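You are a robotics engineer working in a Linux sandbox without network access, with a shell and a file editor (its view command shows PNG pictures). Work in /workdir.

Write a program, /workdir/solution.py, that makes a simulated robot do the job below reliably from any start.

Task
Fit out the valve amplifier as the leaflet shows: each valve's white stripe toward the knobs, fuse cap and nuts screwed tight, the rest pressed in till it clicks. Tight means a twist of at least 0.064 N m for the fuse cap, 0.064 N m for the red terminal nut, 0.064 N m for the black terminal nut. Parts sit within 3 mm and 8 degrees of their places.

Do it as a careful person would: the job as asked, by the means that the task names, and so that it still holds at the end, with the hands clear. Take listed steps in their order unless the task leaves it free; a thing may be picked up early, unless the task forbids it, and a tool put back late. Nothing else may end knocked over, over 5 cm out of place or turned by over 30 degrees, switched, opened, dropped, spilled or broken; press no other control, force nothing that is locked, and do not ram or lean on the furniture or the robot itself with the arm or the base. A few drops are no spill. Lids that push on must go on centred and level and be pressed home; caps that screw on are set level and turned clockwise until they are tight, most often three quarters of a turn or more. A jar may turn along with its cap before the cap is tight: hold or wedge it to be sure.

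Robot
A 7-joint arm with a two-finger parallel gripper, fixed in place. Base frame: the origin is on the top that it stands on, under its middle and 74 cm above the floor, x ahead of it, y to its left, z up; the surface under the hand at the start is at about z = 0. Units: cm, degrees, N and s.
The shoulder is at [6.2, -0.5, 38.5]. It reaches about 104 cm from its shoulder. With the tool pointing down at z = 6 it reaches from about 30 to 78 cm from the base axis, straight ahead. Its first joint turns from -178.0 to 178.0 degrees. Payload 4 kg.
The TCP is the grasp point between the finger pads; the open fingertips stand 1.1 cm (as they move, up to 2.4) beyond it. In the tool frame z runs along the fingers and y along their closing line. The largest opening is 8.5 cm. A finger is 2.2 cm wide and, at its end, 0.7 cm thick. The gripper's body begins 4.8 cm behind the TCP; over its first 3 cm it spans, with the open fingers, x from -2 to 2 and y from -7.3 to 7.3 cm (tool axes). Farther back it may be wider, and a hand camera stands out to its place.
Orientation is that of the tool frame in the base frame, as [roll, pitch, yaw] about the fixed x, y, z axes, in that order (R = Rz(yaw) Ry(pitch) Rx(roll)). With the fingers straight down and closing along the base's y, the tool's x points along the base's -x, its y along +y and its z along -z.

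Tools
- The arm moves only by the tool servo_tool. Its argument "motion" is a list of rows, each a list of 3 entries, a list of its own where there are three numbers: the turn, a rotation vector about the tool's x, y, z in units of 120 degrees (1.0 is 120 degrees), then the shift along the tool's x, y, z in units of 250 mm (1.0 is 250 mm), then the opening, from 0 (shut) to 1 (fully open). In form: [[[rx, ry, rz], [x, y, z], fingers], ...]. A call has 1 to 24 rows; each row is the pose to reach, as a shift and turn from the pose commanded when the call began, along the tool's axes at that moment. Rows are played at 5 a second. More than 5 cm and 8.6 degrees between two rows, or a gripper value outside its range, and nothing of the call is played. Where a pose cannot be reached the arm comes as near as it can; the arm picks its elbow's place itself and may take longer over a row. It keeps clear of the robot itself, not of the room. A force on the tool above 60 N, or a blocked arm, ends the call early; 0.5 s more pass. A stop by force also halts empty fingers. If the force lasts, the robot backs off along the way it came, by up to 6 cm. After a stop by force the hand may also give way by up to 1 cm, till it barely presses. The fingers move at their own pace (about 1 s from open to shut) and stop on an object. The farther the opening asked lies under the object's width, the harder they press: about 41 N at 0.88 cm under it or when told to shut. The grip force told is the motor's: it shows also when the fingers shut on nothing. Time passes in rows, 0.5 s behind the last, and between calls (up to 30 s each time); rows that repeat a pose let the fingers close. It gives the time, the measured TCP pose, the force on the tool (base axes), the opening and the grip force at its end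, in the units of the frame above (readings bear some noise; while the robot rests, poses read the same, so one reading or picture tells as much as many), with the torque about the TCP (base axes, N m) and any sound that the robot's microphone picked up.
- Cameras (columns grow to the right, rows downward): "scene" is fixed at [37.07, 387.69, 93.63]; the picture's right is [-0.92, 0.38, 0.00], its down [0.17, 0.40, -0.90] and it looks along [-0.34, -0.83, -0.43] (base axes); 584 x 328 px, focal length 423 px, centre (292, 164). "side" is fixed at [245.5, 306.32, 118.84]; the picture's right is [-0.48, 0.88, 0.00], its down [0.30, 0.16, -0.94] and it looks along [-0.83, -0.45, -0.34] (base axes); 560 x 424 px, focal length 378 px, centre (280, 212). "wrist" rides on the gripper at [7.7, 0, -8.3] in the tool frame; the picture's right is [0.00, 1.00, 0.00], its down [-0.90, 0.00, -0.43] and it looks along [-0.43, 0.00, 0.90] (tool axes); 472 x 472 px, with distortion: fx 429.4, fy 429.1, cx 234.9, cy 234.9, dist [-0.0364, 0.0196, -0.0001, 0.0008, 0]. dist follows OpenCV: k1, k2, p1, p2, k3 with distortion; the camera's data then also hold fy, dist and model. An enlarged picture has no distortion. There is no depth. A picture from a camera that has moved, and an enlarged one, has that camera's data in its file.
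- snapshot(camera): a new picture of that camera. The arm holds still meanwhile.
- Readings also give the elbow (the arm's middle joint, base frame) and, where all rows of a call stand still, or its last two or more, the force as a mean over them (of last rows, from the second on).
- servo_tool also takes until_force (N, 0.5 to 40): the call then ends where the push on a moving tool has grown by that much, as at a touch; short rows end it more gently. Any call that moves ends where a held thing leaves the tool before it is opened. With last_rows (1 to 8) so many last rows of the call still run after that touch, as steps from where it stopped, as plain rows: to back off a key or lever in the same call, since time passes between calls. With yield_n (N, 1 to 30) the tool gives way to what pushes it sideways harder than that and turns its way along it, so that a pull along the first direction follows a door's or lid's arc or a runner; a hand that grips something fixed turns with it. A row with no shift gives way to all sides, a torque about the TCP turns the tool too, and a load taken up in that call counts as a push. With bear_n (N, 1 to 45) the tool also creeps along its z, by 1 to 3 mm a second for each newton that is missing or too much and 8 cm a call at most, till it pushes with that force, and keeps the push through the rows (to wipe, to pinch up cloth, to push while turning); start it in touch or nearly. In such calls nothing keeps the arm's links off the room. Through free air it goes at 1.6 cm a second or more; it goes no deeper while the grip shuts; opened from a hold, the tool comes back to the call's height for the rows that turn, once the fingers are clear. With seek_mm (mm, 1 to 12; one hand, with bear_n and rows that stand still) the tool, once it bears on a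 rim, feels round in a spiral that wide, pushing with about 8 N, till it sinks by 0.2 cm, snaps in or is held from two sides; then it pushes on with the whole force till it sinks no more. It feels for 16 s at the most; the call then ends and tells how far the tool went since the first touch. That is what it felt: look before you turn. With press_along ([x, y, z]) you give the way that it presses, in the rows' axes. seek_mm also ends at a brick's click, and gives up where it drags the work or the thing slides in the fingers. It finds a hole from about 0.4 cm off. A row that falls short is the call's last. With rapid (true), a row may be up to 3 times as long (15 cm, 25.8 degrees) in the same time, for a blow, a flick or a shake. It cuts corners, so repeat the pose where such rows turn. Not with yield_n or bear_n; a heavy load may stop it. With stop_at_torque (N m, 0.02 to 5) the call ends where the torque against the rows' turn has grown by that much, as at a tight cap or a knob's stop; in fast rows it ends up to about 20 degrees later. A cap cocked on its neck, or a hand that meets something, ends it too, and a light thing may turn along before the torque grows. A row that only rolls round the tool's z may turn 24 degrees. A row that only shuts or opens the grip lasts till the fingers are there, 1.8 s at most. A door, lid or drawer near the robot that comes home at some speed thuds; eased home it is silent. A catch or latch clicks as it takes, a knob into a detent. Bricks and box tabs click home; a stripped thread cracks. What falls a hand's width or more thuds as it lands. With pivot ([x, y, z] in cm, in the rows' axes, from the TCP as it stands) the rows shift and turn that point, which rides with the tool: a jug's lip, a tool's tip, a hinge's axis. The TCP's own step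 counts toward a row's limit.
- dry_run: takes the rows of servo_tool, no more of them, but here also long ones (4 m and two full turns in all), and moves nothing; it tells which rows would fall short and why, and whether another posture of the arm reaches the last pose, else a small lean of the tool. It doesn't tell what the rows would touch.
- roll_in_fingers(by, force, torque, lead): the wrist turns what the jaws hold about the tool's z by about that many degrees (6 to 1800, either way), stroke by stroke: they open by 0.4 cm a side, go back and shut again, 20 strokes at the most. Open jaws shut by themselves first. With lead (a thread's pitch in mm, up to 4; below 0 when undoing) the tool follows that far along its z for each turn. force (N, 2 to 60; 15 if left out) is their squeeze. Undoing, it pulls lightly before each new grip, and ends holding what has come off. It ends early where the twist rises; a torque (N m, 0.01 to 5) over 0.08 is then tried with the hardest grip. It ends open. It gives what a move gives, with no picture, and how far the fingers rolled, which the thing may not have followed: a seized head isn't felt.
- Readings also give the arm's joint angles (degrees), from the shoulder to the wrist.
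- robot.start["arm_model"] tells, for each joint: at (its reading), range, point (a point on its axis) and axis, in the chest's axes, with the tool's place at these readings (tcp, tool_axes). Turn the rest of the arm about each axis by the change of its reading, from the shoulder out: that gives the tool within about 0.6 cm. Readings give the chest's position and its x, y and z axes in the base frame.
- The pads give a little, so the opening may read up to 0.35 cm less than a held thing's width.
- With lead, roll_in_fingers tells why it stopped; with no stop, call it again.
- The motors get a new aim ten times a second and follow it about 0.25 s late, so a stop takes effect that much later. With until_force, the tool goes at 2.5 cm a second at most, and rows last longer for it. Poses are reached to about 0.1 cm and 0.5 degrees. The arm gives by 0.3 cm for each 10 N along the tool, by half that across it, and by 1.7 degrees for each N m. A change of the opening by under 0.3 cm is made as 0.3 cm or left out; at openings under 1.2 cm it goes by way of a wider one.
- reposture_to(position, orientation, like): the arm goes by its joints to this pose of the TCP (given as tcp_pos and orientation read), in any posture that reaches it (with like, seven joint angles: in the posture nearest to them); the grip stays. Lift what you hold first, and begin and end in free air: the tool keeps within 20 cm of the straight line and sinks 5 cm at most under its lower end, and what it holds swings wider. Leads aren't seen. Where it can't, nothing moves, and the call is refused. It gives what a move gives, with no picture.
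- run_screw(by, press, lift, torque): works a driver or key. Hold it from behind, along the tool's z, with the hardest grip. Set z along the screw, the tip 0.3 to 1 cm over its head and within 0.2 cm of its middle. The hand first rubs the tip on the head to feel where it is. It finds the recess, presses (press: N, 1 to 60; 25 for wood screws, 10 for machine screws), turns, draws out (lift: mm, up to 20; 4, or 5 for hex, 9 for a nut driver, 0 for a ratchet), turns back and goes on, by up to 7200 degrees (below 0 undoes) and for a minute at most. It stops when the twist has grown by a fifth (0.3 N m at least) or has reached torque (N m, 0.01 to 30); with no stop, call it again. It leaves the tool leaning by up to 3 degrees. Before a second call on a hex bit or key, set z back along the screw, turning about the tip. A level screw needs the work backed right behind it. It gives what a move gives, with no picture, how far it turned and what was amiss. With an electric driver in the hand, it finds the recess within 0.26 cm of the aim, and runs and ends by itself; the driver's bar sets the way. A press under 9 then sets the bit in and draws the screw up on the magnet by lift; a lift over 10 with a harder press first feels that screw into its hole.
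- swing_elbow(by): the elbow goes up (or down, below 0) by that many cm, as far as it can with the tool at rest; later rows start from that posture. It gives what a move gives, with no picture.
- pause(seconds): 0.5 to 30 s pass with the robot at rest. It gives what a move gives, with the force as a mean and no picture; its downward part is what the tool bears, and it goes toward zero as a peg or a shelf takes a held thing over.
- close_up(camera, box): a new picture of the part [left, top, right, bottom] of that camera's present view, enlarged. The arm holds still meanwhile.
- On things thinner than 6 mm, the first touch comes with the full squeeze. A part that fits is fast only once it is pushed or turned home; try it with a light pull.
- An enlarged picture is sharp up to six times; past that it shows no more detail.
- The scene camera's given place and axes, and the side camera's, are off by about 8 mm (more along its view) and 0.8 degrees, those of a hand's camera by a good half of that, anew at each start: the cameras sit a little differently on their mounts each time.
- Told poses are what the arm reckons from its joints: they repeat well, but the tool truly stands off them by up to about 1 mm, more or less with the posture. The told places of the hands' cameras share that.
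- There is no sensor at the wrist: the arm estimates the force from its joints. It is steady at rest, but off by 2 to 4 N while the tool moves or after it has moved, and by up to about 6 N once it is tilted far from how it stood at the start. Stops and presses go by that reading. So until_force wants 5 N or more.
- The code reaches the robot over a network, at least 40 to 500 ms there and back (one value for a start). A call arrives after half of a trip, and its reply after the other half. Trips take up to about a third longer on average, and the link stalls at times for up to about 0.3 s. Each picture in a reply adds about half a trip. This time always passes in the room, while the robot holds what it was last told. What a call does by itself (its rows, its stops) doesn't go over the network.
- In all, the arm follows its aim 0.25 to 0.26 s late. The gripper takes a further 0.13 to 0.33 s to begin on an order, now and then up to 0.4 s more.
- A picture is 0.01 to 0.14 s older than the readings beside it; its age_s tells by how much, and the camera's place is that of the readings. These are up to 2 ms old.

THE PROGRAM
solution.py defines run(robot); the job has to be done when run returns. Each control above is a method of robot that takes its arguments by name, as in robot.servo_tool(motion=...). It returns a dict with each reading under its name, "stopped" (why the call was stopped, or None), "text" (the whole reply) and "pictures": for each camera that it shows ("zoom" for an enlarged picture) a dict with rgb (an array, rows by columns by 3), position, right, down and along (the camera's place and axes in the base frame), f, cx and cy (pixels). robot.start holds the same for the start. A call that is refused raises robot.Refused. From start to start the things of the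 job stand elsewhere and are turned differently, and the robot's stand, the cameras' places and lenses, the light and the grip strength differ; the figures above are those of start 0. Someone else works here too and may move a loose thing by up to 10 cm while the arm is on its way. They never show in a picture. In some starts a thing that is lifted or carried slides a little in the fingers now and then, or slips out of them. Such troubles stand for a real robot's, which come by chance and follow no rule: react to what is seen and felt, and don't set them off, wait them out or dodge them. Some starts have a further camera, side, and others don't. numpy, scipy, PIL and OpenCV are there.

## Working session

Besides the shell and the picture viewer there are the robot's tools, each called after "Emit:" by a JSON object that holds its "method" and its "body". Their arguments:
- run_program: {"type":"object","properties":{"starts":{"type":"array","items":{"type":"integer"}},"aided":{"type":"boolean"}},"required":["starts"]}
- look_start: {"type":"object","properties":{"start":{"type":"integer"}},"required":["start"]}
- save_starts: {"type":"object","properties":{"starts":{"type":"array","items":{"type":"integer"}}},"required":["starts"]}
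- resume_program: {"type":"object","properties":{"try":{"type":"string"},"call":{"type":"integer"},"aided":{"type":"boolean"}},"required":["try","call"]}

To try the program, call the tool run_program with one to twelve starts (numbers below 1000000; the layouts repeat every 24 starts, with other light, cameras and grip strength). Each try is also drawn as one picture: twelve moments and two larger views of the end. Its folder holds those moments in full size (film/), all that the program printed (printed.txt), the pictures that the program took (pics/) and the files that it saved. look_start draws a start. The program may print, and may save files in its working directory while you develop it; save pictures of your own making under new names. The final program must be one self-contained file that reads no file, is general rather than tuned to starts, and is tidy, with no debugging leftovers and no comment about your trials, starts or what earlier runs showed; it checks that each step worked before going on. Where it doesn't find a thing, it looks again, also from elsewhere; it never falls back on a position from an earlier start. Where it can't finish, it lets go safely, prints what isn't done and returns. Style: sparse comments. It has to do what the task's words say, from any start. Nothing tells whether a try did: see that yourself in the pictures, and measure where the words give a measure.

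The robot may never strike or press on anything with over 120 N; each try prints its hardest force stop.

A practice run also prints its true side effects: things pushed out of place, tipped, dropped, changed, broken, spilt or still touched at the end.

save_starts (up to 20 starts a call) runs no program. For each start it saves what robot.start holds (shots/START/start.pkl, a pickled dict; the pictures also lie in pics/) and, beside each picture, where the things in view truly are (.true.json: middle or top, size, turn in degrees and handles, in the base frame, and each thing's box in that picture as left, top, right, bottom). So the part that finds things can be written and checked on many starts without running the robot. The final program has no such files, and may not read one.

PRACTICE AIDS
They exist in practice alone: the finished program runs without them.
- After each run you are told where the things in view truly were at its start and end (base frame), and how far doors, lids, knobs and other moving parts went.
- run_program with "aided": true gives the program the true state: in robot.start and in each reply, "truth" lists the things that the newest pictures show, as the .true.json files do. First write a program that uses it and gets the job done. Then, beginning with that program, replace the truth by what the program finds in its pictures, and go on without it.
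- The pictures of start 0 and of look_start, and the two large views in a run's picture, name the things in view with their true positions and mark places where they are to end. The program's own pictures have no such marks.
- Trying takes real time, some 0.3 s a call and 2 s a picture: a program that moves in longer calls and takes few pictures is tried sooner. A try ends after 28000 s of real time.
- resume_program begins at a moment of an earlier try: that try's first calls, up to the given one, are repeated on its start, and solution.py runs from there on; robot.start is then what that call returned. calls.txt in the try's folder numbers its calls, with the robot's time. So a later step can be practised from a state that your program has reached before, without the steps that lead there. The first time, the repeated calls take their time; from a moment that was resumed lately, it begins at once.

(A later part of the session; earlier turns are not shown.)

```bash
cd /workdir && cat src/50_world.py src/60_find.py src/62_look.py
```

```text
# ---------------------------------------------------------------- the bench

CELL = .4


class Clutter:
    """Low things on the bench that are no parts, as a map of cells."""
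    HEIGHT = 1.7

    def __init__(self, cells):
        self.cells, self.taken = cells, np.zeros(cells.shape[:2], bool)
        self.origin, self.axes = cells[0, 0], np.array([cells[1, 0], cells[0, 1]]) - cells[0, 0]
        self.mark(self.taken, self.taken)

    def mark(self, where, taken):
        self.taken = cv2.morphologyEx(np.uint8(np.where(where, taken, self.taken)), cv2.MORPH_OPEN, np.ones((2, 2))) > 0
        self.gap = np.minimum(distance_transform_edt(~self.taken) - distance_transform_edt(self.taken), 40) * CELL - CELL / 2

    def distance(self, P):
        at = (P - self.origin) @ self.axes.T / CELL ** 2
        aside = map_coordinates(self.gap, np.moveaxis(at, -1, 0), order=1, mode="nearest")
        above = P[..., 2] - self.HEIGHT
        return np.minimum(np.maximum(aside, above), 0) + np.hypot(np.maximum(aside, 0), np.maximum(above, 0))


class World:
    """What is known to stand on the bench. Till the amplifier is found, all of it counts as tall.

    tumbled holds the kinds of part that may lie any way up, fallen the kind and place of one not yet found again.
    """

    def __init__(self):
        self.amp = self.leaflet = self.holder = self.clutter = self.wood = self.cells = self.open_bench = None
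        self.walls, self.parts, self.explored = Body([Block((14, -100, 0), (100, 100, 24))]), [], False
        self.tumbled, self.fallen = set(), None

    def furnish(self, amp):
        self.amp, self.leaflet = Body(CHASSIS, amp), Body(LEAFLET, amp @ frame((0, 27.35, 0)))
        self.fence(42, 37)

    def fence(self, right, back):
        """The walls, and the end of the bench where other work lies."""
        amp = self.amp.pose
        self.walls = Body([Block((right, -150, 0), (right + 20, 150, 200)), Block((-150, back, 0), (150, back + 20, 200)),
                           Block((-150, -50, 0), (-62, back, 28))], amp)
        self.cells = apply(amp, lattice(np.arange(-58, 50, CELL), np.arange(-40, 45, CELL))) * [1, 1, 0]
        self.open_bench = (self.fixed(self.cells + .3 * EZ) > .3) & (STAND.distance(self.cells + 8.5 * EZ) > -1)
        self.clutter = Clutter(self.cells)

    def bodies(self, loose=True):
        fixed = [b for b in (STAND, self.walls, self.amp, self.leaflet, self.holder) if b]
        return fixed + [p for p in self.parts if loose or p.seat]

    def distance(self, P, reach, skip=None, floor=True):
        d = np.minimum(P[..., 2] - (0 if self.explored else 11) if floor else np.full(P.shape[:-1], np.inf), reach)
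        low, high = np.array([(P[..., k].min(initial=999), P[..., k].max(initial=-999)) for k in range(3)]).T
        for body in self.bodies():
            middle = apply(body.pose, body.centre)
            if body is not skip and norm(np.clip(middle, low, high) - middle) < norm(body.extent) + reach:
                d = np.minimum(d, body.distance(P, reach))
        return d

    def fixed(self, P):
        return np.min([b.distance(P) for b in self.bodies(loose=False) if b is not self.holder], 0)

    def levels(self, P):
        """The height of the top that a thing would rest on at each of the places."""
        tops = ((self.amp, DECK), (self.holder, 1.6))
        return sum(z * (body.distance(P * [1, 1, 0] + EZ / 2) < 0) for body, z in tops if body)

    def room(self, P, margins, skip=None):
        return (self.distance(P, np.max(margins) + 2, skip) - margins).min(-1)

    def at(self, x, y, z=0.):
        return apply(self.amp.pose, (x, y, z))


def slanted(slant, headings):
    """Unit vectors that lean from straight up toward the headings."""
    return np.atleast_2d(rot(EZ, headings) @ rot(EY, slant) @ EZ)


def from_above(slant=15):
    ways = np.vstack([EZ, slanted(slant, np.arange(0, 360, 60)), slanted(2 * slant, np.arange(0, 360, 45))])
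    return ways, angle(ways, EZ) / 12


def spot_amplifier(view):
    """The likeliest poses of the amplifier, by the pattern of light and dark on its top."""
    P = lattice(np.arange(-19, 19.1, .5), np.arange(-12, 12.1, .5), DECK - .1)
    pattern = np.full(P.shape[:2], .4, np.float32)
    for solid, shade in zip(CHASSIS, [.65] + [.3] * 2 + [.85] * 5 + [.45] * 2 + [.15]):
        pattern[solid.distance(P + .15 * EZ * (solid is not CHASSIS[0])) < 0] = shade
    pattern = cv2.GaussianBlur(pattern, (0, 0), 1)
    P = lattice(np.arange(-50, 50, .5), np.arange(-50, 50, .5), 6.5)
    blue, middle, found = view.blurred(2)[..., 2], view.onto(view.middle, 0), []
    for yaw in range(0, 360, 3):
        T = frame(middle, rot(EZ, yaw))
        uv = view.project(apply(T, P))
        flat = np.where(view.holds(uv), view.sample(blue, uv), np.median(blue))
        match = cv2.matchTemplate(flat + np.float32(np.indices(flat.shape).sum(0) % 2 * 6), pattern, cv2.TM_CCOEFF_NORMED)
        _, best, _, (x, y) = cv2.minMaxLoc(match)
        found.append((best, T @ frame(P[y + 24, x + 38] * [1, 1, 0])))
    return [T for _, T in sorted(found, key=lambda f: -f[0])[:4]]


def socket_marks(view, amp, reach):
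    """The middles of the free sockets, in the amplifier's frame and as their holes show in the picture."""
    marks = []
    for holes in HOLES.reshape(-1, 4, 3):
        P = apply(amp, holes)
        uv, px = view.project(P), view.scale(P[0])
        if view.holds(uv, (reach + .5) * px).all() and not hidden(P, view.eye, [view.hand()]).any():
            grey = np.log(np.float32(view.rgb).mean(-1) + 10)
            dark = cv2.GaussianBlur(grey, (0, 0), .4 * px) - cv2.GaussianBlur(grey, (0, 0), .13 * px)
            shift = np.zeros(2)
            for span in (reach * px, .1 * px):
                shifts = shift + lattice(*[np.linspace(-span, span, 31)] * 2)[..., :2].reshape(-1, 2)
                depth = view.sample(dark, uv + shifts[:, None])
                best = (depth.mean(1) + depth.min(1)).argmax() if span > .1 * px else depth.mean(1).argmax()
                shift = shifts[best]
            if depth[best].min() > .08:
                marks.append((holes.mean(0), view.project(P.mean(0)) + shift))
    return marks


def find_amplifier(drive):
    """Its pose, and the view that shows it."""
    for x, y in ((33, 3), (45, 22), (40, -15), (55, 0), (22, 32)):
        drive.aim(np.array([x, y, 6.]), 55, *from_above())
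        view = drive.picture()
        for pose in spot_amplifier(view):
            pose, share = fit_edges(CHASSIS, pose, [view], pose, [2, 2, .01, .01, .01, 4], 1.2, step=.4)
            if share > .4 and len(socket_marks(view, pose, .4)) >= 2:
                return pose, view
    raise Trouble("the amplifier isn't in sight")


def fit_mount(drive, views, reach):
    """Fits the camera's mount, the joints' zeros and the amplifier's pose to the sockets. Tells how many views show any."""
    amp = drive.world.amp
    shots = [(view, *map(np.array, zip(*marks))) for view in views if (marks := socket_marks(view, amp.pose, reach))]
    if not shots:
        return 0
    told, q = np.array([view.told for view, _, _ in shots]), np.array([view.q for view, _, _ in shots])

    def posed(x):
        return amp.pose @ twist([*x[13:16], 0, 0, x[16]])

    def misses(x):
        out = [x[:6] / [.4, .4, .7, .5, .5, .5], x[6:13] / .07, x[13:] / 2, [posed(x)[2, 3] / .04]]
        for (view, P, uv), eye in zip(shots, drive.arm.corrected(told, q, x[6:13]) @ drive.told_camera @ twist(x[:6])):
            W = apply(posed(x), P)
            miss = (view.project(W, eye) - uv) / view.scale(W[0])
            out += [(miss - miss.mean(0)).ravel() / .015, miss.mean(0) / .025]
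        return np.hstack(out)

    x = least_squares(misses, np.r_[drive.mount, drive.offsets, np.zeros(4)], loss="soft_l1", f_scale=2).x
    amp.pose = posed(x)
    drive.adjust(x[:6], x[6:13], views)
    return len(shots)


def calibrate(drive, views):
    for x, distance, slant, way in ((0, 30, 0, 0), (-3, 28, 30, 200), (0, 22, 20, 70), (6, 20, 8, 180),
                                    (-3, 18, 5, 0), (-5, 21, 25, 250), (-7, 19, 25, 180)):
        fit_mount(drive, views, 1.5 if len(views) < 4 else .6)
        ways = slanted(slant, way + heading(drive.world.amp.pose[:3, 0]) + np.array([0, 30, -30, 60, -60]))
        with suppress(Trouble):
            drive.aim(drive.world.at(x, -.4, 7), distance, ways, np.arange(5) * .2, rolled=True)
            views.append(drive.picture())
    if fit_mount(drive, views, .6) < 4:
        raise Trouble("the sockets aren't in sight")


def survey(drive, slant=0):
    """Pictures of the whole bench: from above, or aslant, which shows upright parts best."""
    if slant:
        places = [(-34, 12, 44), (-38, 0, 40), (-28, -16, 42), (30, 18, 42), (28, -6, 40)]
        ways = slanted(slant, np.arange(0, 360, 30))
        costs = angle(ways, -drive.world.amp.pose[:3, 1]) / 60
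    else:
        places = [(4, 12, 42), (28, 22, 40), (32, 4, 36), (31, -17, 36), (12, -9, 36), (-8, -18, 38), (-27, -23, 40),
                  (-46, -16, 40), (-27, -2, 38), (-49, 4, 38), (-45, 23, 40), (-26, 23, 40), (-12, 13, 32)]
        ways, costs = from_above()
    views = []
    for x, y, distance in places:
        with suppress(Trouble):
            drive.aim(drive.world.at(x, y, 2), distance - 2, ways, costs)
            views.append(drive.picture())
    return views
# ---------------------------------------------------------------- finding the parts

def wood_shade(views, world):
    P = apply(world.amp.pose, lattice(np.arange(-50, 40.), np.arange(-30, 34.)).reshape(-1, 3))
    seen = []
    for view in views:
        view.shut_out(world.bodies())
        row, column, shows = view.read(P)
        seen.append(view.shades()[row[shows], column[shows]])
    return np.median(np.vstack(seen), 0)


def rating(views, P):
    """The evidence for each colour at the points, as a mean over the views that show them, and how many do."""
    total, count = np.zeros(P.shape[:-1] + (len(COLOURS),)), np.zeros(P.shape[:-1])
    for view in views:
        row, column, shows = view.read(P)
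        total[shows] += view.evidence[row[shows], column[shows]]
        count += shows
    return total / np.maximum(count, 1)[..., None], count


def likeness(skin, poses, views):
    """How well the colours of a skin show at each of the poses, from -1 to 1."""
    total, weight = np.zeros(len(poses)), np.full(len(poses), skin.weights.sum() / 30)
    middles = apply(poses, skin.middle)
    for view in views:
        near = view.holds(view.project(middles), -2 * view.scale(middles)[:, None])
        if near.any():
            W = apply(poses[near], skin.points)
            N, back = skin.normals @ np.swapaxes(poses[near, :3, :3], 1, 2), unit(view.eye - W)
            facing = (N * back).sum(-1)
            row, column, shows = view.read(W)
            w = skin.weights * np.maximum(facing - .3, 0) * shows
            if skin.shiny:
                w *= np.where(2 * facing * N[..., 2] < back[..., 2], .03, 1)
            total[near] += (w * view.evidence[row, column, skin.paint]).sum(1)
            weight[near] += w.sum(1)
    return total / weight


def climb(skin, pose, views, step, swing):
    """Shifts and turns pose on the bench till the skin shows best; swing is degrees for each cm of step."""
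    moves = np.array([twist([x, y, 0, 0, 0, 0]) for x in (0, -1, 1) for y in (0, -1, 1)])
    while step > .1:
        pivot = frame(apply(pose, skin.middle))
        spins = turn(EZ, step * swing * np.array([0, -1, 1] if swing else [0]))
        tries = (pivot @ frame(step * moves[:, None, :3, 3]) @ spins @ inv(pivot) @ pose).reshape(-1, 4, 4)
        scores = likeness(skin, tries, views)
        best = scores.argmax()
        if scores[best] < scores[0] + .003:
            step /= 2
        pose = tries[best]
    return pose, scores[best]


def candidates(kind, tilt, cells, views, world):
    """Likely poses of a part that stands (tilt 0 or 180) or lies (90) on one of the cells."""
    rest = kind.rest(tilt)
    colours = [kind.solids[0].colour] if tilt == 90 else kind.colours
    key = apply(rest, kind.solids[0].centre if tilt == 90 else EZ * kind.height * (.15 if tilt else .85))
    cells = cells[::2, ::2] if kind.radius > 1.4 else cells
    cells = cells[rating(views, cells + EZ * key[2])[0][..., [COLOURS.index(c) for c in colours]].max(-1) > .1]
    spins = np.arange(0, 360, 20) if tilt == 90 else np.arange(0, 1 if kind.round else 90, 15)
    poses = (frame(cells)[:, None] @ turn(EZ, spins) @ rest).reshape(-1, 4, 4)
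    if len(poses):
        poses = poses[world.fixed(apply(poses, np.outer([.2, .5, .8], EZ * kind.height))).min(1) > .3 * kind.radius]
    scores = np.hstack([likeness(kind.skin, some, views) for some in np.array_split(poses, len(poses) // 1500 + 1)])
    found = []
    while len(found) < 6 and len(poses) and scores.max() > -.1:
        pose = poses[scores.argmax()]
        found.append(Part(kind, *climb(kind.skin, pose, views, .5, 12 * (len(spins) > 1))))
        scores[norm(apply(poses, kind.solids[0].centre) - apply(pose, kind.solids[0].centre)) < 1.6 * kind.radius] = -1
    return [p for p in found if world.fixed(apply(p.pose, kind.hull)).min() > -.8]


def explain(views, body):
    for view in views:
        for s in body.solids:
            view.evidence[view.silhouette(apply(body.pose, s.hull(.8)), .12 * view.scale(body.pose[:3, 3]))] = -.01


def detect(views, seen, world, known):
    """The parts on the cells seen. The one that explains the most goes first and hides its pixels from the rest."""
    def judge(part):
        part.score = likeness(part.kind.skin, part.pose[None], views)[0] + .2 * (part in known) + .2 * part.checked

    def places(kind):
        bench = np.where((seen & world.open_bench)[..., None], world.cells, -1000)
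        if kind not in world.tumbled:
            return [] if kind is FUSE else product((0, 90) if kind.round and kind.height > 4 else (0,), [bench])
        levels = world.levels(world.cells)[..., None]
        tops = np.where(seen[..., None] & (levels > 0), world.cells + levels * EZ, -1000)
        return product((90,) if kind is FUSE else (0, 90) if kind.keyed else (0, 90, 180) if kind.round else (0,), [bench, tops])

    parts = []
    for tall in (True, False):
        found = [part for kind in KINDS if (kind.height > 4) == tall
                 for tilt, cells in places(kind) for part in candidates(kind, tilt, cells, views, world)]
        found += [p for p in known if (p.kind.height > 4) == tall]
        for p in found:
            judge(p)
        while found := [p for p in found if p.score > .3]:
            best = max(found, key=lambda p: p.score * p.kind.skin.area ** .25)
            parts.append(best)
            explain(views, best)
            found = [p for p in found if p is not best and best.distance(apply(p.pose, p.kind.hull)).min() > -.5]
            for p in found:
                if norm(p.middle - best.middle) < 20:
                    judge(p)
    return parts


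def find_fixtures(world, views):
    """Places the walls, the leaflet and the valve holder, which stand round the amplifier."""
    amp = world.amp.pose
    ends = []
    for strip in (lattice(np.arange(-15, 30.), np.arange(30, 70, .25))[..., [1, 0, 2]],
                  lattice(np.arange(-50, -25.), np.arange(25, 65, .25))):
        rates, count = rating(views, apply(amp, strip))
        wooden = np.where(count > 0, rates[..., -1], -.2).mean(1)
        ends.append(strip[np.cumsum(wooden).argmax(), 0])
    world.fence(ends[0][0] + .4, ends[1][1] + .4)
    pose = world.leaflet.pose
    tries = [fit_edges(LEAFLET[:1], pose @ frame((x, y, 0)), views, pose, [1.5, 1.5, .01, .01, .01, 3], .8, step=.7)
             for x in (0, -2, 2) for y in (0, -1.5)]
    world.leaflet.pose = max(tries, key=lambda t: t[1])[0]


def find_holder(world, views):
    """Finds the holder by its pits, which are dark spots in wood."""
    dark, count = np.zeros((2, *world.open_bench.shape))
    for view in views:
        grey, px = view.shades()[..., 0], view.f / view.eye[2]
        row, column, shows = view.read(world.cells + 1.6 * EZ)
        dark += shows * (cv2.GaussianBlur(grey, (0, 0), 1.5 * px) - cv2.GaussianBlur(grey, (0, 0), .4 * px))[row, column]
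        count += shows
    wooden = cv2.blur(np.float32(rating(views, world.cells + 1.6 * EZ)[0][..., -1] > 0), (11, 11))
    dark = np.sqrt(np.maximum(dark, 0) / np.maximum(count, 1)) * world.open_bench * (wooden > .5)
    best = 0, None
    for yaw in range(-60, 61, 3):
        shifts = np.int32((PITS @ rot(EZ, yaw).T / CELL).round())
        score = sum(np.roll(dark, (-y, -x), (0, 1)) for x, y, _ in shifts)
        if score.max() > best[0]:
            best = score.max(), frame(world.cells.reshape(-1, 3)[score.argmax()], world.amp.pose[:3, :3] @ rot(EZ, yaw))
    if best[0] > 1.2:
        pose, share = fit_edges(HOLDER, best[1], views, best[1], [.6, .6, .003, .01, .01, 3], .6, world.parts, .4)
        if share > .25:
            world.holder = Body(HOLDER, pose)
            if FUSE not in world.tumbled and not any(p.kind is FUSE for p in world.parts):
                world.parts.append(Part(FUSE, pose @ frame(FUSE_PIT), 1))


def rate(world, views):
    for view in views:
        view.shut_out([body for body in world.bodies(loose=False) if body is not world.holder])
        view.weigh(world.wood)
    explain(views, Body(CHASSIS[1:], world.amp.pose))
    if world.holder:
        explain(views, Body(HOLDER[1:], world.holder.pose))


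def rescan(world, views, middle, radius):
    """Brings the loose parts and the clutter round middle up to date."""
    rate(world, views)
    known = [p for p in world.parts if not p.seat and (p.kind is not FUSE or p.lying) and norm((p.middle - middle)[:2]) < radius
             and rating(views, p.middle[None] + EZ * p.kind.radius)[1][0]]
    world.parts = [p for p in world.parts if p not in known]
    for part in world.parts:
        explain(views, part)
    seen = (rating(views, world.cells + EZ)[1] > 0) & (norm(world.cells - middle * [1, 1, 0]) < radius + 5)
    found = detect(views, seen, world, known)
    world.parts += [f for f in found if all(p.distance(f.middle[None])[0] > .3 for p in world.parts)]
    world.clutter.mark(seen & world.open_bench, rating(views, world.cells + .8 * EZ)[0][..., -1] < -.3)
# ---------------------------------------------------------------- close looks

def refit(world, part, views, shift, lift, tip):
    """Fits the part's edges; it may shift along the bench, lift from it and tip by about so much."""
    loose = [shift, shift, lift, tip, tip, .01 if part.kind.round and not part.lying else 12 * shift]
    others = [b for b in world.bodies() if b is not part and b is not world.walls and b.distance(part.middle[None], 15) < 15]
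    others = [b for b in others if not isinstance(b, Part) or norm(b.middle - part.middle) > 1]
    pivot, step = frame(part.middle), np.clip(part.kind.radius / 8, .08, .25)
    part.pose, share = fit_edges(part.solids, part.pose, views, pivot, loose, min(shift, .6 * part.kind.radius), others, step)
    return share


def measure(world, part, views):
    """Fits the part freely and then, if it seems to rest on a level top, as resting there."""
    kind = part.kind
    share = refit(world, part, views, .5, .5, 3 if kind.height > 4 and kind.round or kind in world.tumbled else .01)
    rest = Part(kind, part.levelled())
    level = min((0, .4, 1.6, DECK) if kind.keyed and not part.lying else (0, 1.6, DECK), key=lambda z: abs(z - rest.bottom))
    if abs(level - rest.bottom) < .3 and norm(rotvec(rest.pose[:3, :3].T @ part.pose[:3, :3])) < (3 if kind.height > 4 else 8):
        part.pose = raised(rest.pose, level - rest.bottom)
        share = refit(world, part, views, .15, .02, .5 if kind.keyed and part.lying else .01)
    return share


def look_at(drive, point, along=None):
    """Views of a place from above and aslant, the second along a line if one is given."""
    ways = slanted(50, np.arange(0, 360, 15))
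    costs = 0 if along is None else (90 - np.abs(angle(ways * [1, 1, 0], along) - 90)) / 8
    ways, costs = np.vstack([ways, unit(ways + .45 * EZ)]), np.r_[costs + np.zeros(24), costs + np.full(24, 2)]
    views = []
    for options in (from_above(), (ways, costs)):
        with suppress(Trouble):
            drive.aim(point, 24, *options)
            views.append(drive.picture(point, 19))
    if not views:
        raise Trouble("no place to look from")
    rescan(drive.world, views, point, 5)
    return views


def hollowness(kind, pose, view):
    """Over 1 if the end that is the part's bottom in that pose shows a dark hollow."""
    ring = circle(1, 0, 24)
    ring = ring * kind.radius if kind.round else ring / np.abs(ring).max(1)[:, None] * kind.solids[0].half[0]
    grey = np.log(view.blurred(.8)[..., 1] + 6)
    hollow, rim = (view.sample(grey, view.project(apply(pose, ring * share))) for share in kind.mouth[:2])
    return (np.median(rim) - np.percentile(hollow, 35)) / kind.mouth[2]


def find_mouth(drive, part, views):
    """Looks for the open end of a part, from more sides if need be, and makes that its bottom."""
    middle = frame(EZ * part.kind.height / 2)
    turns = [turn(EY, 0), turn(EY, 180)] + [turn(axis, a) for axis in (EX, EY) for a in (90, -90) if not part.kind.round]
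    poses = [part.pose @ middle @ T @ inv(middle) for T in turns]
    ways = np.vstack([slanted(slant, np.arange(0, 360, 15)) for slant in (35, 55)])
    for looks_left in (3, 2, 1, 0):
        facing = [[v for v in views if unit(v.eye - T[:3, 3]) @ T[:3, 2] < -.35] for T in poses]
        depths = [np.mean([hollowness(part.kind, T, v) for v in some] or [0]) for T, some in zip(poses, facing)]
        unseen = [T for T, some in zip(poses, facing) if not some]
        note_mouth(part, depths, len(unseen))
        if max(depths) > 1 or len(unseen) < 2 or not looks_left:
            break
        with suppress(Trouble):
            drive.aim(part.middle, 24, ways, -4 * sum(np.clip(-ways @ T[:3, 2], .3, .55) / .25 for T in unseen))
            views.append(drive.picture(part.middle, 19))
    part.pose = unseen[0] if max(depths) <= 1 and unseen else poses[np.argmax(depths)]


def stripe_angle(part, view):
    """Where round its axis a valve's stripe shows, as a turn from where it is thought to be."""
    turns = np.arange(-180, 180.)
    out = rot(EZ, turns) @ -EY
    P = apply(part.pose, out[:, None] * (part.solids[0].r[0] + .02) + np.outer(np.linspace(1.5, 3.2, 9), EZ))
    white = np.median(np.log(view.sample(np.float32(view.rgb), view.project(P))[..., :2].min(-1) + 10), 1)
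    facing = angle(out, apply(inv(part.pose), view.eye) * [1, 1, 0])
    core = np.mean([np.roll(white, k) for k in range(-3, 4)], 0)
    rise = np.where(facing < 62, core - np.maximum(np.roll(core, 13), np.roll(core, -13)), 0)
    if rise.max() > .3:
        near = (rise.argmax() + np.arange(-13, 14)) % 360
        weights = np.clip(white[near] - (core[near[13]] - .6 * rise.max()), 0, .3 * rise.max())
        return turns[near[13]] + np.average(np.arange(-13, 14), weights=weights), facing[near[13]]


def find_stripe(drive, part, views):
    """Walks round an upright valve till its stripe shows from the front, and turns its frame to match."""
    base, headings = apply(part.pose, 2.4 * EZ), np.arange(0, 360, 15)
    view, seen, hint = views[-1], [], None
    for _ in range(6):
        seen.append(heading(view.eye - base))
        copy = Part(part.kind, part.pose)
        refit(drive.world, copy, [view], .1, .05, .01)
        if found := stripe_angle(copy, view):
            part.pose = part.pose @ turn(EZ, found[0])
            if found[1] < (25 if hint is None else 45):
                part.keyed = True
                return
            hint = heading(-part.pose[:3, 1])
        if hint is None:
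            costs = -np.minimum(np.abs(wrap(headings[:, None] - seen)).min(1), 110) / 15
        else:
            costs = np.abs(wrap(headings - hint)) / 8
        ways = np.vstack([slanted(55, headings), slanted(40, headings)])
        others = [p for p in drive.world.parts if p is not part]
        costs = np.r_[costs, costs + 1.5] + [20 * hidden(base[None], base + 22 * way, others)[0] for way in ways]
        try:
            drive.aim(base, 22, ways, costs)
        except Trouble:
            return
        view = drive.picture(part.middle, part.kind.height + 2)


def likeliest(world, part, views, any_way_up):
    """The best fit among the parts and poses that look much the same from afar, and the share of its edges met."""
    rivals = []
    for kind in filter(None, (part.kind, LOOKALIKES.get(part.kind))):
        poses = [part.pose]
        if any_way_up and (kind.height < 3 or not kind.round):
            foot = frame(part.middle * [1, 1, 0] + EZ * world.levels(part.middle[None]))
            yaws = np.arange(0, 180, 30) if kind.round else heading(part.pose[:3, 2 * part.lying]) + np.array([0, 90])
            poses += [foot @ turn(EZ, yaw) @ kind.rest(tilt) for tilt, yaw in [(0, yaws[0]), *product([90], yaws)]]
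        rivals += [Part(kind, T @ turn(EZ, spin), part.score) for T in poses for spin in ((0,) if kind.round else (0, 90))]
    shares = [measure(world, rival, views) for rival in rivals]
    return rivals[np.argmax(shares)], max(shares)


def examine(drive, guess, kind):
    """Looks closely where a part of that kind is thought to be and gives what is there, or None."""
    world, tumbled = drive.world, bool({kind, LOOKALIKES.get(kind)} & drive.world.tumbled)
    views = look_at(drive, guess.middle, guess.pose[:3, 2] if kind.mouth and guess.lying else None)
    near = [p for p in world.parts if not p.seat and p.kind in (kind, LOOKALIKES.get(kind)) and norm(p.middle - guess.middle) < 3]
    part = min(near, key=lambda p: norm(p.middle - guess.middle), default=guess)
    if near:
        world.parts.remove(part)
    elif any(p.distance(guess.middle[None])[0] < 0 for p in world.parts):
        return None
    part, share = likeliest(world, part, views, tumbled)
    if share < (.3 if near else .55):
        return None
    world.parts.append(part)
    if kind is SHIELD or kind.mouth and tumbled:
        find_mouth(drive, part, views)
        part.pose = likeliest(world, part, views, False)[0].pose
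    part.checked = True
    if kind.keyed and part.tilt < 10:
        find_stripe(drive, part, views)
    return part


def follow_amplifier(drive):
    """Finds the amplifier again, with all that is fitted to it."""
    world, pose = drive.world, drive.world.amp.pose
    for distance, reach in ((50, 1.2), (30, .5)):
        drive.aim(apply(pose, DECK * EZ), distance, *from_above())
        view = drive.picture()
        pose, share = max((fit_edges(CHASSIS, seed, [view], seed, np.multiply([2, 2, .001, .01, .01, 4], reach), reach, step=.4)
                           for seed in [pose, *spot_amplifier(view)]), key=lambda found: found[1])
    if share > .25:
        for part in world.parts:
            if part.seat:
                part.pose = pose @ inv(world.amp.pose) @ part.pose
        world.amp.pose = pose


def sight_amplifier(drive):
    """The amplifier's pose as it shows from here, which takes in the arm's error in this posture."""
    world, view = drive.world, drive.picture()
    others = [p for p in world.parts if p.seat] + [STAND, drive.held]
    pivot = frame(drive.held.middle * [1, 1, 0] + DECK * EZ)
    pose, share = fit_edges(CHASSIS, world.amp.pose, [view], pivot, [.1, .1, .03, .01, .01, .1], .3, others)
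    if share < .25:
        raise Shifted("the amplifier isn't where it was")
    return pose
```

```bash
cd /workdir && cat src/64_grip.py src/65_plan.py src/70_handle.py
```

```text
# ---------------------------------------------------------------- how a part sits in the fingers

def edge_pixels(view):
    """The edges in a picture that aren't the hand's, and the direction of each as one of eight."""
    view.shut_out([])
    soft = cv2.GaussianBlur(view.soft, (0, 0), 1.2)
    dx, dy = (np.int16(100 * cv2.Sobel(soft, -1, *order)) for order in ((1, 0), (0, 1)))
    rows, columns = np.nonzero((cv2.Canny(dx, dy, 80, 160, L2gradient=True) > 0) & (view.depth > 0))
    doubled = ((dx[rows, columns] + 1j * dy[rows, columns]) ** 2).sum(1)
    return np.stack([columns, rows], 1), np.int32(np.round(np.angle(doubled) * 4 / np.pi)) % 8


class Imprint:
    """The edges that a part shows when it has just been gripped, as points on it."""

    def __init__(self, part, view):
        uv, ways = edge_pixels(view)
        k = np.nonzero(view.silhouette(apply(part.pose, part.kind.hull), .15 * view.scale(part.middle))[uv[:, 1], uv[:, 0]])[0]
        k = k[::len(k) // 400 + 1]
        depths = norm(part.middle - view.eye) + np.arange(-7, 7, .05)
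        P = view.eye + unit(view.rays(uv[k]))[:, None] * depths[:, None]
        gap = np.maximum(part.distance(P, .3), 0)
        on = gap.min(1) < .15
        self.points, self.ways = apply(inv(part.pose), P[np.arange(len(P)), gap.argmin(1)][on]), ways[k][on]

    def find(self, pose, view):
        """The part's pose in the view: the one given, unless it shows clearly that it has slid between the pads."""
        uv, ways = edge_pixels(view)
        gaps = np.ones((8, *view.depth.shape), np.uint8)
        for spread in (-1, 0, 1):
            gaps[(ways + spread) % 8, uv[:, 1], uv[:, 0]] = 0
        gaps = np.array([cv2.distanceTransform(gap, cv2.DIST_L2, 3) for gap in gaps])
        pivot = view.tool @ frame(EZ * (tip(view.opening) - 1))
        down = unit(view.tool[2, :3] * [-1, 0, -1])

        def slid(x):
            return pivot @ frame(x * [1, 0, 1], rot(EY, 15 * x[..., 1])) @ inv(pivot) @ pose

        def scores(x, blur, stride=1):
            row, column, shows = view.read(apply(slid(x), self.points[::stride]))
            met = np.where(shows, np.exp(-(gaps[self.ways[::stride], row, column] / blur) ** 2), .15)
            # Things slide down, and seldom turn.
            odd = norm(x - np.maximum(x @ down, 0)[..., None] * down)
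            return met.sum(-1) / (met.shape[-1] + 60 / stride) - .02 * norm(x) - .06 * odd

        def polish(x, steps):
            for step in steps:
                tries = x + step * cube
                score = scores(tries, max(1.5, step * px))
                x = tries[score.argmax()]
            return score.max(), x

        px, cube = view.scale(pivot[:3, 3]), np.array(list(product((0, -1, 1), repeat=3)))
        grid = np.array(list(product(np.linspace(-1.8, 1.8, 19), repeat=3)))
        seeds = [*grid[np.argsort(-scores(grid, .15 * px, 2))[:30]], np.zeros(3)]
        best, x = max((polish(seed, np.repeat([.12, .06, .03, .015], 3)) for seed in seeds), key=lambda found: found[0])
        still = polish(np.zeros(3), [.04, .02, .02])[0]
        note_slip(x, best, still)
        return slid(x) if best > still + .06 else pose
# ---------------------------------------------------------------- choosing a grip

Hold = namedtuple("Hold", "cost tool width")
Stance = namedtuple("Stance", "cost tool opening rise posture")
Plan = namedtuple("Plan", "cost hold taking leaving goal")
CLEAR = 13.5
# Ways to come down: how much wider than the part, how far to one side of it, and a cost.
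GAPES = [(2.2, 0, 0), (1.2, 0, .4), (.6, 0, 1.5), (2.2, .75, 3), (2.2, -.75, 3)]


@cache
def holds(kind):
    """The grips on a part, as the tool's pose in its frame; they lean about the closing line."""
    if kind.height > 4:
        depths, asides = {1.5: 0, .9: .6, .45: 2, .1: 7, -.3: 14}, {0: 0}
        leans = np.array([0, 10, 20, 30, 45, 60, 70, 80, 90, 105, 120, 135, 150])
    else:
        depths, asides = {.65: 0, .4: .5, .15: 1.2, 0: 4, -.15: 6}, {0: 0, .2: .4, .4: .8, .6: 1.2, 1: 16}
        leans = np.array([0, 10, 18, 24, 30, 37, 45, 60, 75, 90, 120, 135, 150])
    across = [(1.5 * k + .3 * (lean < 0), frame(EZ * height, rot(EZ, spin) @ rot(EY, 180 + lean)), kind.width(height, spin))
              for (k, height), lean, spin in product(enumerate(kind.holds), {*leans, *-leans}, (0,) if kind.round else (0, 90))]
    # A grip from end to end serves to bring a lying part into the open.
    endwise = [(12, frame(EZ * kind.height / 2, rot(EX, a)), kind.height) for a in (90, -90) if kind.round and kind.height < 7]
    found = []
    for (cost, middle, width), depth, aside in product(across + endwise, depths, {*asides, *(-a for a in asides)}):
        tool = middle @ frame((aside, 0, depth - tip(width)))
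        P, margins = hand_balls(round(width, 1))
        if depth + kind.radius / 2 > .25 and (Body(kind.solids).distance(apply(tool, P)) > 2 * margins - .3).all():
            found.append(Hold(cost + depths[depth] + asides[abs(aside)], tool, width))
    return found


def crowding(world, tools, opening, rises, part, skip):
    """Grows as the hand, on its way down to each of the tool poses, comes near things; infinite where it touches."""
    P, margins = hand_balls(round(opening, 1))
    W = apply(raised(tools[:, None], np.array(rises)), P)
    spare = world.distance(W, 1.3, skip) - margins
    cost = pinch(spare, .7).sum(2).max(1) / 6
    cost += 1.5 * np.maximum(.25 - world.clutter.distance(W[:, 0]), 0).sum(1)
    if part:
        spare = np.minimum(spare, part.distance(W, 1.3) - margins)
    return np.where(spare.min((1, 2)) > 0, cost, np.inf)


def hold_tools(part, hold, ease):
    """The tool's pose at each spin of the hold about the part's axis, and a cost for leaning by more than ease."""
    tools = part.pose @ turn(EZ, part.kind.spins) @ hold.tool
    lean, roll = angle(tools[:, :3, 2], -EZ), 90 - angle(tools[:, :3, 1], EZ)
    corners = tools[:, 2, 3] + tools[:, 2, 2] * tip(hold.width) - np.abs(tools[:, 2, :2]) @ [1.1, hold.width / 2]
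    return tools, np.where((lean < 92) & (np.abs(roll) < 40) & (corners > .1), (lean / ease) ** 2 + (roll / 18) ** 2, np.inf)


def stances(drive, part, hold, ease, skip):
    """The best way to come down on the part with the hold, for each of its spins."""
    world, arm = drive.world, drive.arm
    middles, leaning = hold_tools(part, hold, ease)
    tools, costs, openings = middles.copy(), np.full(len(middles), np.inf), np.zeros(len(middles))
    closed = {}
    for wider, aside, extra in GAPES if part is skip else GAPES[:3]:
        shifted, opening = middles @ frame(aside * EY), min(hold.width + wider, OPEN)
        k = np.nonzero(leaning + extra < costs)[0]
        if len(k) and aside not in closed:
            closed[aside] = leaning.copy()
            closed[aside][k] += crowding(world, shifted[k], hold.width, [0], None, skip)
        if len(k) and len(k := k[closed[aside][k] + extra < costs[k]]):
            cost = closed[aside][k] + extra + crowding(world, shifted[k], opening, [0, 1.5, 3.5, 6, 9], part, skip)
            k, cost = k[cost < costs[k]], cost[cost < costs[k]]
            tools[k], costs[k], openings[k] = shifted[k], cost, opening
    found = [Stance(np.inf, *[None] * 4)] * len(tools)
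    left = np.nonzero(costs < np.inf)[0]
    k, q = arm.postures(tools[left]) if len(left) else (left, None)
    if len(k):
        k, total = left[k], costs[left[k]] + arm.strain(q)
        lowest = apply(tools[k], hand_balls(round(hold.width, 1))[0])[..., 2].min(1)
        lowest = np.minimum(lowest, apply(part.pose, part.kind.hull)[:, 2].min())
        rise = max(CLEAR, part.kind.entry + 2.5) - lowest
        good, spare = True, drive.arm_room(q)
        for share, extra in ((.2, np.inf), (.45, 6), (.7, 3), (1, 0)):
            q, fine = arm.follow(q, raised(tools[k], share * rise))
            spare = np.minimum(spare, drive.arm_room(q))
            good &= fine & (spare > 0)
            cost = np.where(good & (lowest + share * rise > apply(part.pose, part.kind.hull)[:, 2].max() * (share < 1)),
                            total + extra + 4 * pinch(spare, 4) + drive.effort(q) / 4, np.inf)
            for n in np.nonzero(cost < np.inf)[0]:
                if cost[n] < found[k[n]].cost:
                    found[k[n]] = Stance(cost[n], tools[k[n]], openings[k[n]], share * rise[n], q[n])
    return found


def plan(drive, part, goals, limit=np.inf):
    """The cheapest grip that takes the part to one of the goals, if it costs less than limit."""
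    kind, best, takings = part.kind, None, {}
    fitting = any(goal.seat for goal in goals)
    ease = 22 if fitting else 50
    options = [hold._replace(cost=hold.cost + drive.whim * drive.dice.random()) for hold in holds(kind)]
    options = [(hold.cost + hold_tools(part, hold, 50)[1].min(), hold) for hold in options]
    options = [(cost + hold_tools(goal, hold, ease)[1].min(), hold, goal) for cost, hold in options if cost < limit for goal in goals]
    for least, hold, goal in sorted(options, key=lambda option: option[0]):
        if least + (2 if best else 0) >= limit:
            break
        if id(hold) not in takings:
            takings[id(hold)] = stances(drive, part, hold, 50, part)
        taking = takings[id(hold)]
        if hold.cost + min(s.cost for s in taking) >= limit:
            continue
        leaving = stances(drive, goal, hold, ease, part)
        first, second = (np.array([s.cost for s in ends]) for ends in (taking, leaving))
        if fitting and kind.thread:
            second += sum(np.roll(second == np.inf, k) * (3, 1, .3)[abs(k) - 1] for k in (-3, -2, -1, 1, 2, 3))
        costs = hold.cost + first[:, None] + second
        if fitting and kind.keyed:
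            # The glass has flats, and the jaws hold it best on those.
            costs = np.where(np.eye(len(costs)), costs + .7 * (kind.spins % 36 != 0), np.inf)
        a, b = np.unravel_index(costs.argmin(), costs.shape)
        if costs[a, b] < limit:
            limit, best = costs[a, b], Plan(costs[a, b], hold, taking[a], leaving[b], goal)
    return best


def replan(drive, goals):
    """The cheapest way to one of the goals for the part that is held, as it now sits in the fingers."""
    part = drive.held
    hold = Hold(0, inv(part.grasp), part.width)
    plans = [Plan(stance.cost, hold, None, stance, goal) for goal in goals
             for stance in stances(drive, goal, hold, 22 if goal.seat else 50, None)[:1 if goal.seat and part.kind.keyed else None]]
    best = min(plans, key=lambda way: way.cost, default=None)
    return best if best and best.cost < np.inf else None


def open_spots(world, skip):
    """Other places on the bench with much room round them, at an easy reach and well inside its edge."""
    grid = lattice(np.arange(-52, 36, 2), np.arange(-26, 32, 2)).reshape(-1, 3)
    cells = apply(world.amp.pose, grid) * [1, 1, 0]
    room = np.minimum(world.distance(cells + EZ, 9, skip, floor=False), world.clutter.distance(cells + EZ) + 1)
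    worth = room + world.distance(cells + 12 * EZ, 20, skip, floor=False) / 4 - ((norm(cells - 6 * EX) - 45) / 12) ** 2
    worth += np.minimum(grid[:, 1] + 16, 0) / 5
    if skip and skip.tilt < 45:
        room[norm((cells - skip.middle)[:, :2]) < 8] = 0
    spots = []
    for k in np.argsort(-worth):
        if len(spots) < 4 and room[k] > 4 and all(norm(cells[k] - spot) > 15 for spot in spots):
            spots.append(cells[k])
    return spots


def lying_at(world, part, spots, count=2):
    """The best ways for the part to lie at each of the spots: with its top toward where the hand has room to lean."""
    ways, found = slanted(55, np.arange(0, 360, 30)), []
    for spot in spots:
        room = world.distance(spot + ways[:, None] * np.arange(8, 33, 4)[:, None], 12, part, floor=False).min(1)
        room -= np.abs(norm((spot + 30 * ways - 6 * EX)[:, :2]) - 55) / 10
        found += [Part(part.kind, frame(spot) @ turn(EZ, heading(way)) @ part.kind.rest(90))
                  for way in ways[np.argsort(-room)[:count]]]
    return found


def detour(drive, part, tries=0):
    """A way to set the part down in the open: upright, unless it is much easier to lay it."""
    spots = open_spots(drive.world, part)
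    way = plan(drive, part, [Part(part.kind, frame(spot)) for spot in spots])
    if part.tilt > 45:
        way = plan(drive, part, lying_at(drive.world, part, spots), way.cost - 7 * (1 + tries) if way else np.inf) or way
        way = way or plan(drive, part, lying_at(drive.world, part, spots, 8))
    return way
# ---------------------------------------------------------------- handling

SQUEEZE = 1.2


def lower(drive, T, force=10, step=1.):
    """Comes down to T and tells how far short of it a touch stopped the hand."""
    drive.line(T, step, until_force=force)
    return drive.tool[2, 3] - T[2, 3]


def centred(grasp, kind):
    """A part's pose in the tool's frame once the jaws have closed on it."""
    endwise = abs(grasp[1, 2]) > .8
    axis = unit(grasp[:3, 2] * ([0, 1, 0] if endwise else [1, 0, 1]))
    R = Rotation.align_vectors([axis], [grasp[:3, 2]])[0].as_matrix() @ grasp[:3, :3]
    if not kind.round:
        R = R @ rot(EZ, wrap(4 * heading(R[1])) / 4)
    middle = EZ * (kind.height / 2 if endwise else kind.holds[0])
    return frame(apply(grasp, middle) * [1, 0, 1], R) @ frame(-middle)


def check_place(drive, part):
    """Refines the pose of a part that lies just under the hand."""
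    before, view = part.pose, drive.picture(part.middle, part.kind.height + 5)
    if hidden(part.middle[None], view.eye, [body for body in drive.world.bodies() if body is not part])[0]:
        return
    rate(drive.world, [view])
    share = refit(drive.world, part, [view], .2, .03, .01)
    if share < .25 or share < .6 and likeness(part.kind.skin, part.pose[None], [view])[0] < -.2:
        part.pose = before
        raise Trouble(f"the {part.kind.name} has moved")


def held_picture(drive):
    part = drive.held
    part.pose = drive.tool @ part.grasp
    return drive.picture(part.middle, part.kind.height + 5)


def take(drive, part, way):
    """Comes down on the part and grips it."""
    kind, stance, before = part.kind, way.taking, part.pose
    drive.grip(stance.opening)
    drive.travel([stance.posture])
    fingers = apply(stance.tool, hand_balls(round(stance.opening, 1))[0])
    gap = min(apply(part.pose, kind.hull)[:, 2].max() + .8 - fingers[:, 2].min(), stance.rise)
    if lower(drive, raised(stance.tool, gap)) > .5:
        raise Trouble("something is in the way")
    if not part.seat:
        check_place(drive, part)
    tool = part.pose @ inv(before) @ stance.tool
    drive.settle(raised(tool, gap))
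    if lower(drive, tool) > .4:
        raise Trouble("something is in the way")
    drive.settle(tool)
    drive.grip(max(way.hold.width - SQUEEZE, 0))
    if not max(way.hold.width - .5, .3) < drive.opening < way.hold.width + .25:
        part.seat = None
        raise Trouble(f"the grip on the {kind.name} failed")
    part.grasp, part.width, drive.held = centred(inv(drive.tool) @ part.pose, kind), way.hold.width, part
    drive.world.parts.remove(part)
    part.imprint = Imprint(part, held_picture(drive))


def has_slid(drive):
    """Sees how the part sits in the fingers, and tells whether that has changed much."""
    part, view = drive.held, held_picture(drive)
    before, part.pose = part.pose, part.imprint.find(part.pose, view)
    part.grasp = inv(drive.tool) @ part.pose
    return norm((part.pose - before)[:3, 3]) > .3 or angle(part.pose[:3, 2], before[:3, 2]) > 3


def carry(drive, way, height):
    """Brings what is held to that height over its goal. Gives the way, which is a new one if the part slid."""
    drive.line(raised(drive.tool, way.taking.rise if way.taking else 0))
    for _ in range(4):
        drive.travel([way.leaving.posture])
        if lower(drive, raised(way.leaving.tool, min(height, way.leaving.rise))) > .5:
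            raise Trouble("something is in the way")
        if not has_slid(drive):
            return way
        drive.rise(CLEAR)
        if not (way := replan(drive, [way.goal])):
            break
    raise Trouble("the part slid in the fingers")


def target(drive, way):
    """The tool's pose, nearest to the planned one, that puts the held part exactly at its goal."""
    kind = drive.held.kind
    spins = [0] if kind.keyed and way.goal.seat else np.arange(0, 360, .5) if kind.round else kind.spins
    tools = way.goal.pose @ turn(EZ, spins) @ inv(drive.held.grasp)
    return tools[(tools[:, :3, :3] * way.leaving.tool[:3, :3]).sum((1, 2)).argmax()]


def let_go(drive, opening):
    part, drive.held = drive.held, None
    part.pose, part.score = drive.tool @ part.grasp, 2
    if part.seat:
        part.pose = drive.world.amp.pose @ frame((*part.seat, max(part.pose[2, 3], part.kind.home)))
    drive.world.parts.append(part)
    drive.grip(opening)


def set_down(drive, way):
    way = carry(drive, way, 3)
    tool = target(drive, way)
    drive.settle(raised(tool, 1))
    if lower(drive, raised(tool, -1.5), 6, .4) > 2.2:
        raise Trouble("it didn't come to rest on the bench")
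    let_go(drive, way.leaving.opening)
    drive.line(raised(drive.tool, way.leaving.rise))


def down_by(drive, depth):
    return raised(drive.tool, -depth)


def feel_in(drive, goal, home, slack):
    """Brings the part down into its seat, to about slack over home, which is the tool's pose with the part fitted.

    Gives home anew, as the part may have slid meanwhile.
    """
    kind, part = goal.kind, drive.held

    def is_in(spare):
        return "snap" in drive.heard or drive.tool[2, 3] - home[2, 3] < slack + spare

    drive.settle(raised(home, kind.entry - kind.home + .5))
    lower(drive, raised(home, -.1), 7, .5)
    if not is_in(0):
        before = part.grasp
        has_slid(drive)
        home = raised(home, (home @ before - home @ part.grasp)[2, 3])
    if not is_in(0):
        drive.rows([drive.tool] * 3, bear_n=10, seek_mm=5, press_along=(-drive.tool[2, :3]).tolist())
    if not is_in(.2):
        raise Trouble(f"the {kind.name} doesn't go in")
    part.seat = goal.seat
    return home


def press(drive):
    """Presses down, harder step by step, till it clicks or the hand slips, and takes the load off again."""
    for _ in range(12):
        before, load = drive.tool[2, 3], drive.force[2]
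        if "snap" in drive.heard or load > 46:
            break
        drive.rows(between(drive.tool, down_by(drive, .2), 4) + [down_by(drive, .2)])
        note_press(drive)
        if load > 12 and before - drive.tool[2, 3] > .08:
            break
    if drive.force[2] > 8:
        drive.line(down_by(drive, (4 - drive.force[2]) / 36))
    return "snap" in drive.heard


def push_home(drive, part):
    """Presses on the top of a part in its seat, with the lowest edge of the fingertips over its axis."""
    kind, opening, options = part.kind, 2.6 * (part.kind is SHIELD), []
    for lean, spin in product((0, 9, -9, 18, -18, 27, -27, 36, -36), (0,) if kind.round else (0, 90)):
        if all(stance.cost > (lean / 15) ** 2 + 2 for stance in options):
            top = frame(EZ * (kind.height + .6), rot(EZ, spin) @ rot(EY, 180 + lean))
            options += stances(drive, part, Hold(0, top @ frame((1.1 * np.sign(lean), 0, -tip(opening))), opening), 15, None)
    stance = min(options, key=lambda option: option.cost)
    if stance.cost == np.inf:
        return
    drive.grip(opening)
    drive.travel([stance.posture])
    if lower(drive, raised(stance.tool, .3)) < .2:
        drive.settle(raised(stance.tool, .3))
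        lower(drive, raised(stance.tool, -.7), 6, .1)
        part.fast = press(drive)
    drive.settle(raised(stance.tool, stance.rise))


def free_turn(drive, axis, opening, drop):
    """How far the hand can turn about the upright axis, clockwise and the other way."""
    reach, turns = [], np.arange(4, 89, 4)
    for way in (-1, 1):
        tools = axis @ turn(EZ, way * turns) @ inv(axis) @ drive.tool
        clear = np.min([crowding(drive.world, raised(tools, -drop), w, [0, drop], None, None) < np.inf
                        for w in (drive.held.width, opening)], 0)
        q, done = drive.q[None], 0
        for degrees, tool, free in zip(turns, tools, clear):
            q, good = drive.arm.follow(q, raised(tool, -drop / 2))
            if not (free and good[0] and drive.arm_room(q)[0] > 0):
                break
            done = degrees
        reach.append(done)
    return reach


def arc(drive, axis, degrees, drop=0.):
    count = int(abs(degrees) / 8.2) + 1
    share = np.r_[np.arange(1, count + 1), count] / count
    return raised(axis @ turn(EZ, degrees * share) @ inv(axis) @ drive.tool, -drop * share)


def screw_on(drive, goal, home):
    """Sets the part on its thread and turns it clockwise till several strokes in a row meet a stop at once."""
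    part, (length, pitch) = drive.held, goal.kind.thread
    axis = frame((home @ part.grasp)[:3, 3])
    forward, back = free_turn(drive, axis, part.width + .7, drive.tool[2, 3] - home[2, 3])
    if (stroke := forward + back) < 24:
        raise Trouble("no room to turn")
    drive.rows(arc(drive, axis, back))
    start = axis @ turn(EZ, back) @ inv(axis) @ home
    if not part.seat:
        start = feel_in(drive, goal, start, length + .12)
    height, posture, stalls = drive.tool[2, 3] - start[2, 3], drive.q, 0
    for _ in range(4500 // stroke):
        drop = np.clip(height, 0, pitch * stroke / 360)
        drive.grip(part.width - SQUEEZE)
        begun, height = drive.tool, height - drop
        stopped = drive.rows(arc(drive, axis, -stroke, drop + .1), stop_at_torque=.13)
        turned = norm(rotvec(begun[:3, :3].T @ drive.tool[:3, :3]))
        stalls = stalls + 1 if stopped and turned < 15 else 0
        note_turn(drive, stroke * (_ + 1), stopped, turned, height)
        if stopped:
            # Once the part is tight, the fingers slip on it.
            drive.rows(arc(drive, axis, turned - stroke, drive.tool[2, 3] - begun[2, 3] + drop + .1))
        drive.grip(part.width + .7)
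        if stalls >= 4 and height < .05:
            drive.rows(arc(drive, axis, forward))
            return True
        drive.rows(arc(drive, axis, stroke))
        drive.line(raised(start, height))
        if np.abs(drive.q - posture).max() > 20:
            break
    drive.rows(arc(drive, axis, -back))
    return False


def shows(drive, part):
    """Whether the part shows where it should be, from here or else from above."""
    for again in (False, True):
        if again:
            drive.aim(part.middle, 20, *from_above(25))
        if refit(drive.world, Part(part.kind, part.pose), [drive.picture(part.middle, 9)], .2, .1, .01) > .5:
            return True
    return False


def fit(drive, way):
    """Puts what is held into its seat, unless it is there, and makes it fast."""
    world, part, kind = drive.world, drive.held, drive.held.kind
    if part.seat:
        home = down_by(drive, part.pose[2, 3] - way.goal.pose[2, 3])
    else:
        way = carry(drive, way, kind.entry - kind.home + 2)
        home = sight_amplifier(drive) @ inv(world.amp.pose) @ target(drive, way)
    drive.heard = ""
    if kind.thread:
        if not screw_on(drive, way.goal, home):
            raise Trouble(f"the {kind.name} isn't tight")
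    elif not part.seat:
        feel_in(drive, way.goal, home, 1 if kind is FUSE else .35)
    # Pressing a short part could let the fingers slip down onto the deck.
    part.fast = bool(kind.thread) or "snap" in drive.heard or kind.height > 4 and press(drive)
    let_go(drive, min(way.leaving.opening, part.width + (.7 if kind.thread else 1.2)))
    drive.line(raised(drive.tool, way.leaving.rise))
    part.pose = way.goal.pose
    if kind is FUSE:
        part.fast = shows(drive, part)
    elif not part.fast:
        push_home(drive, part)
    note_fit(drive, part, way, part.fast)
    if not part.fast:
        part.seat = None
        world.tumbled.add(kind)
        raise Trouble(f"the {kind.name} isn't fast")
```

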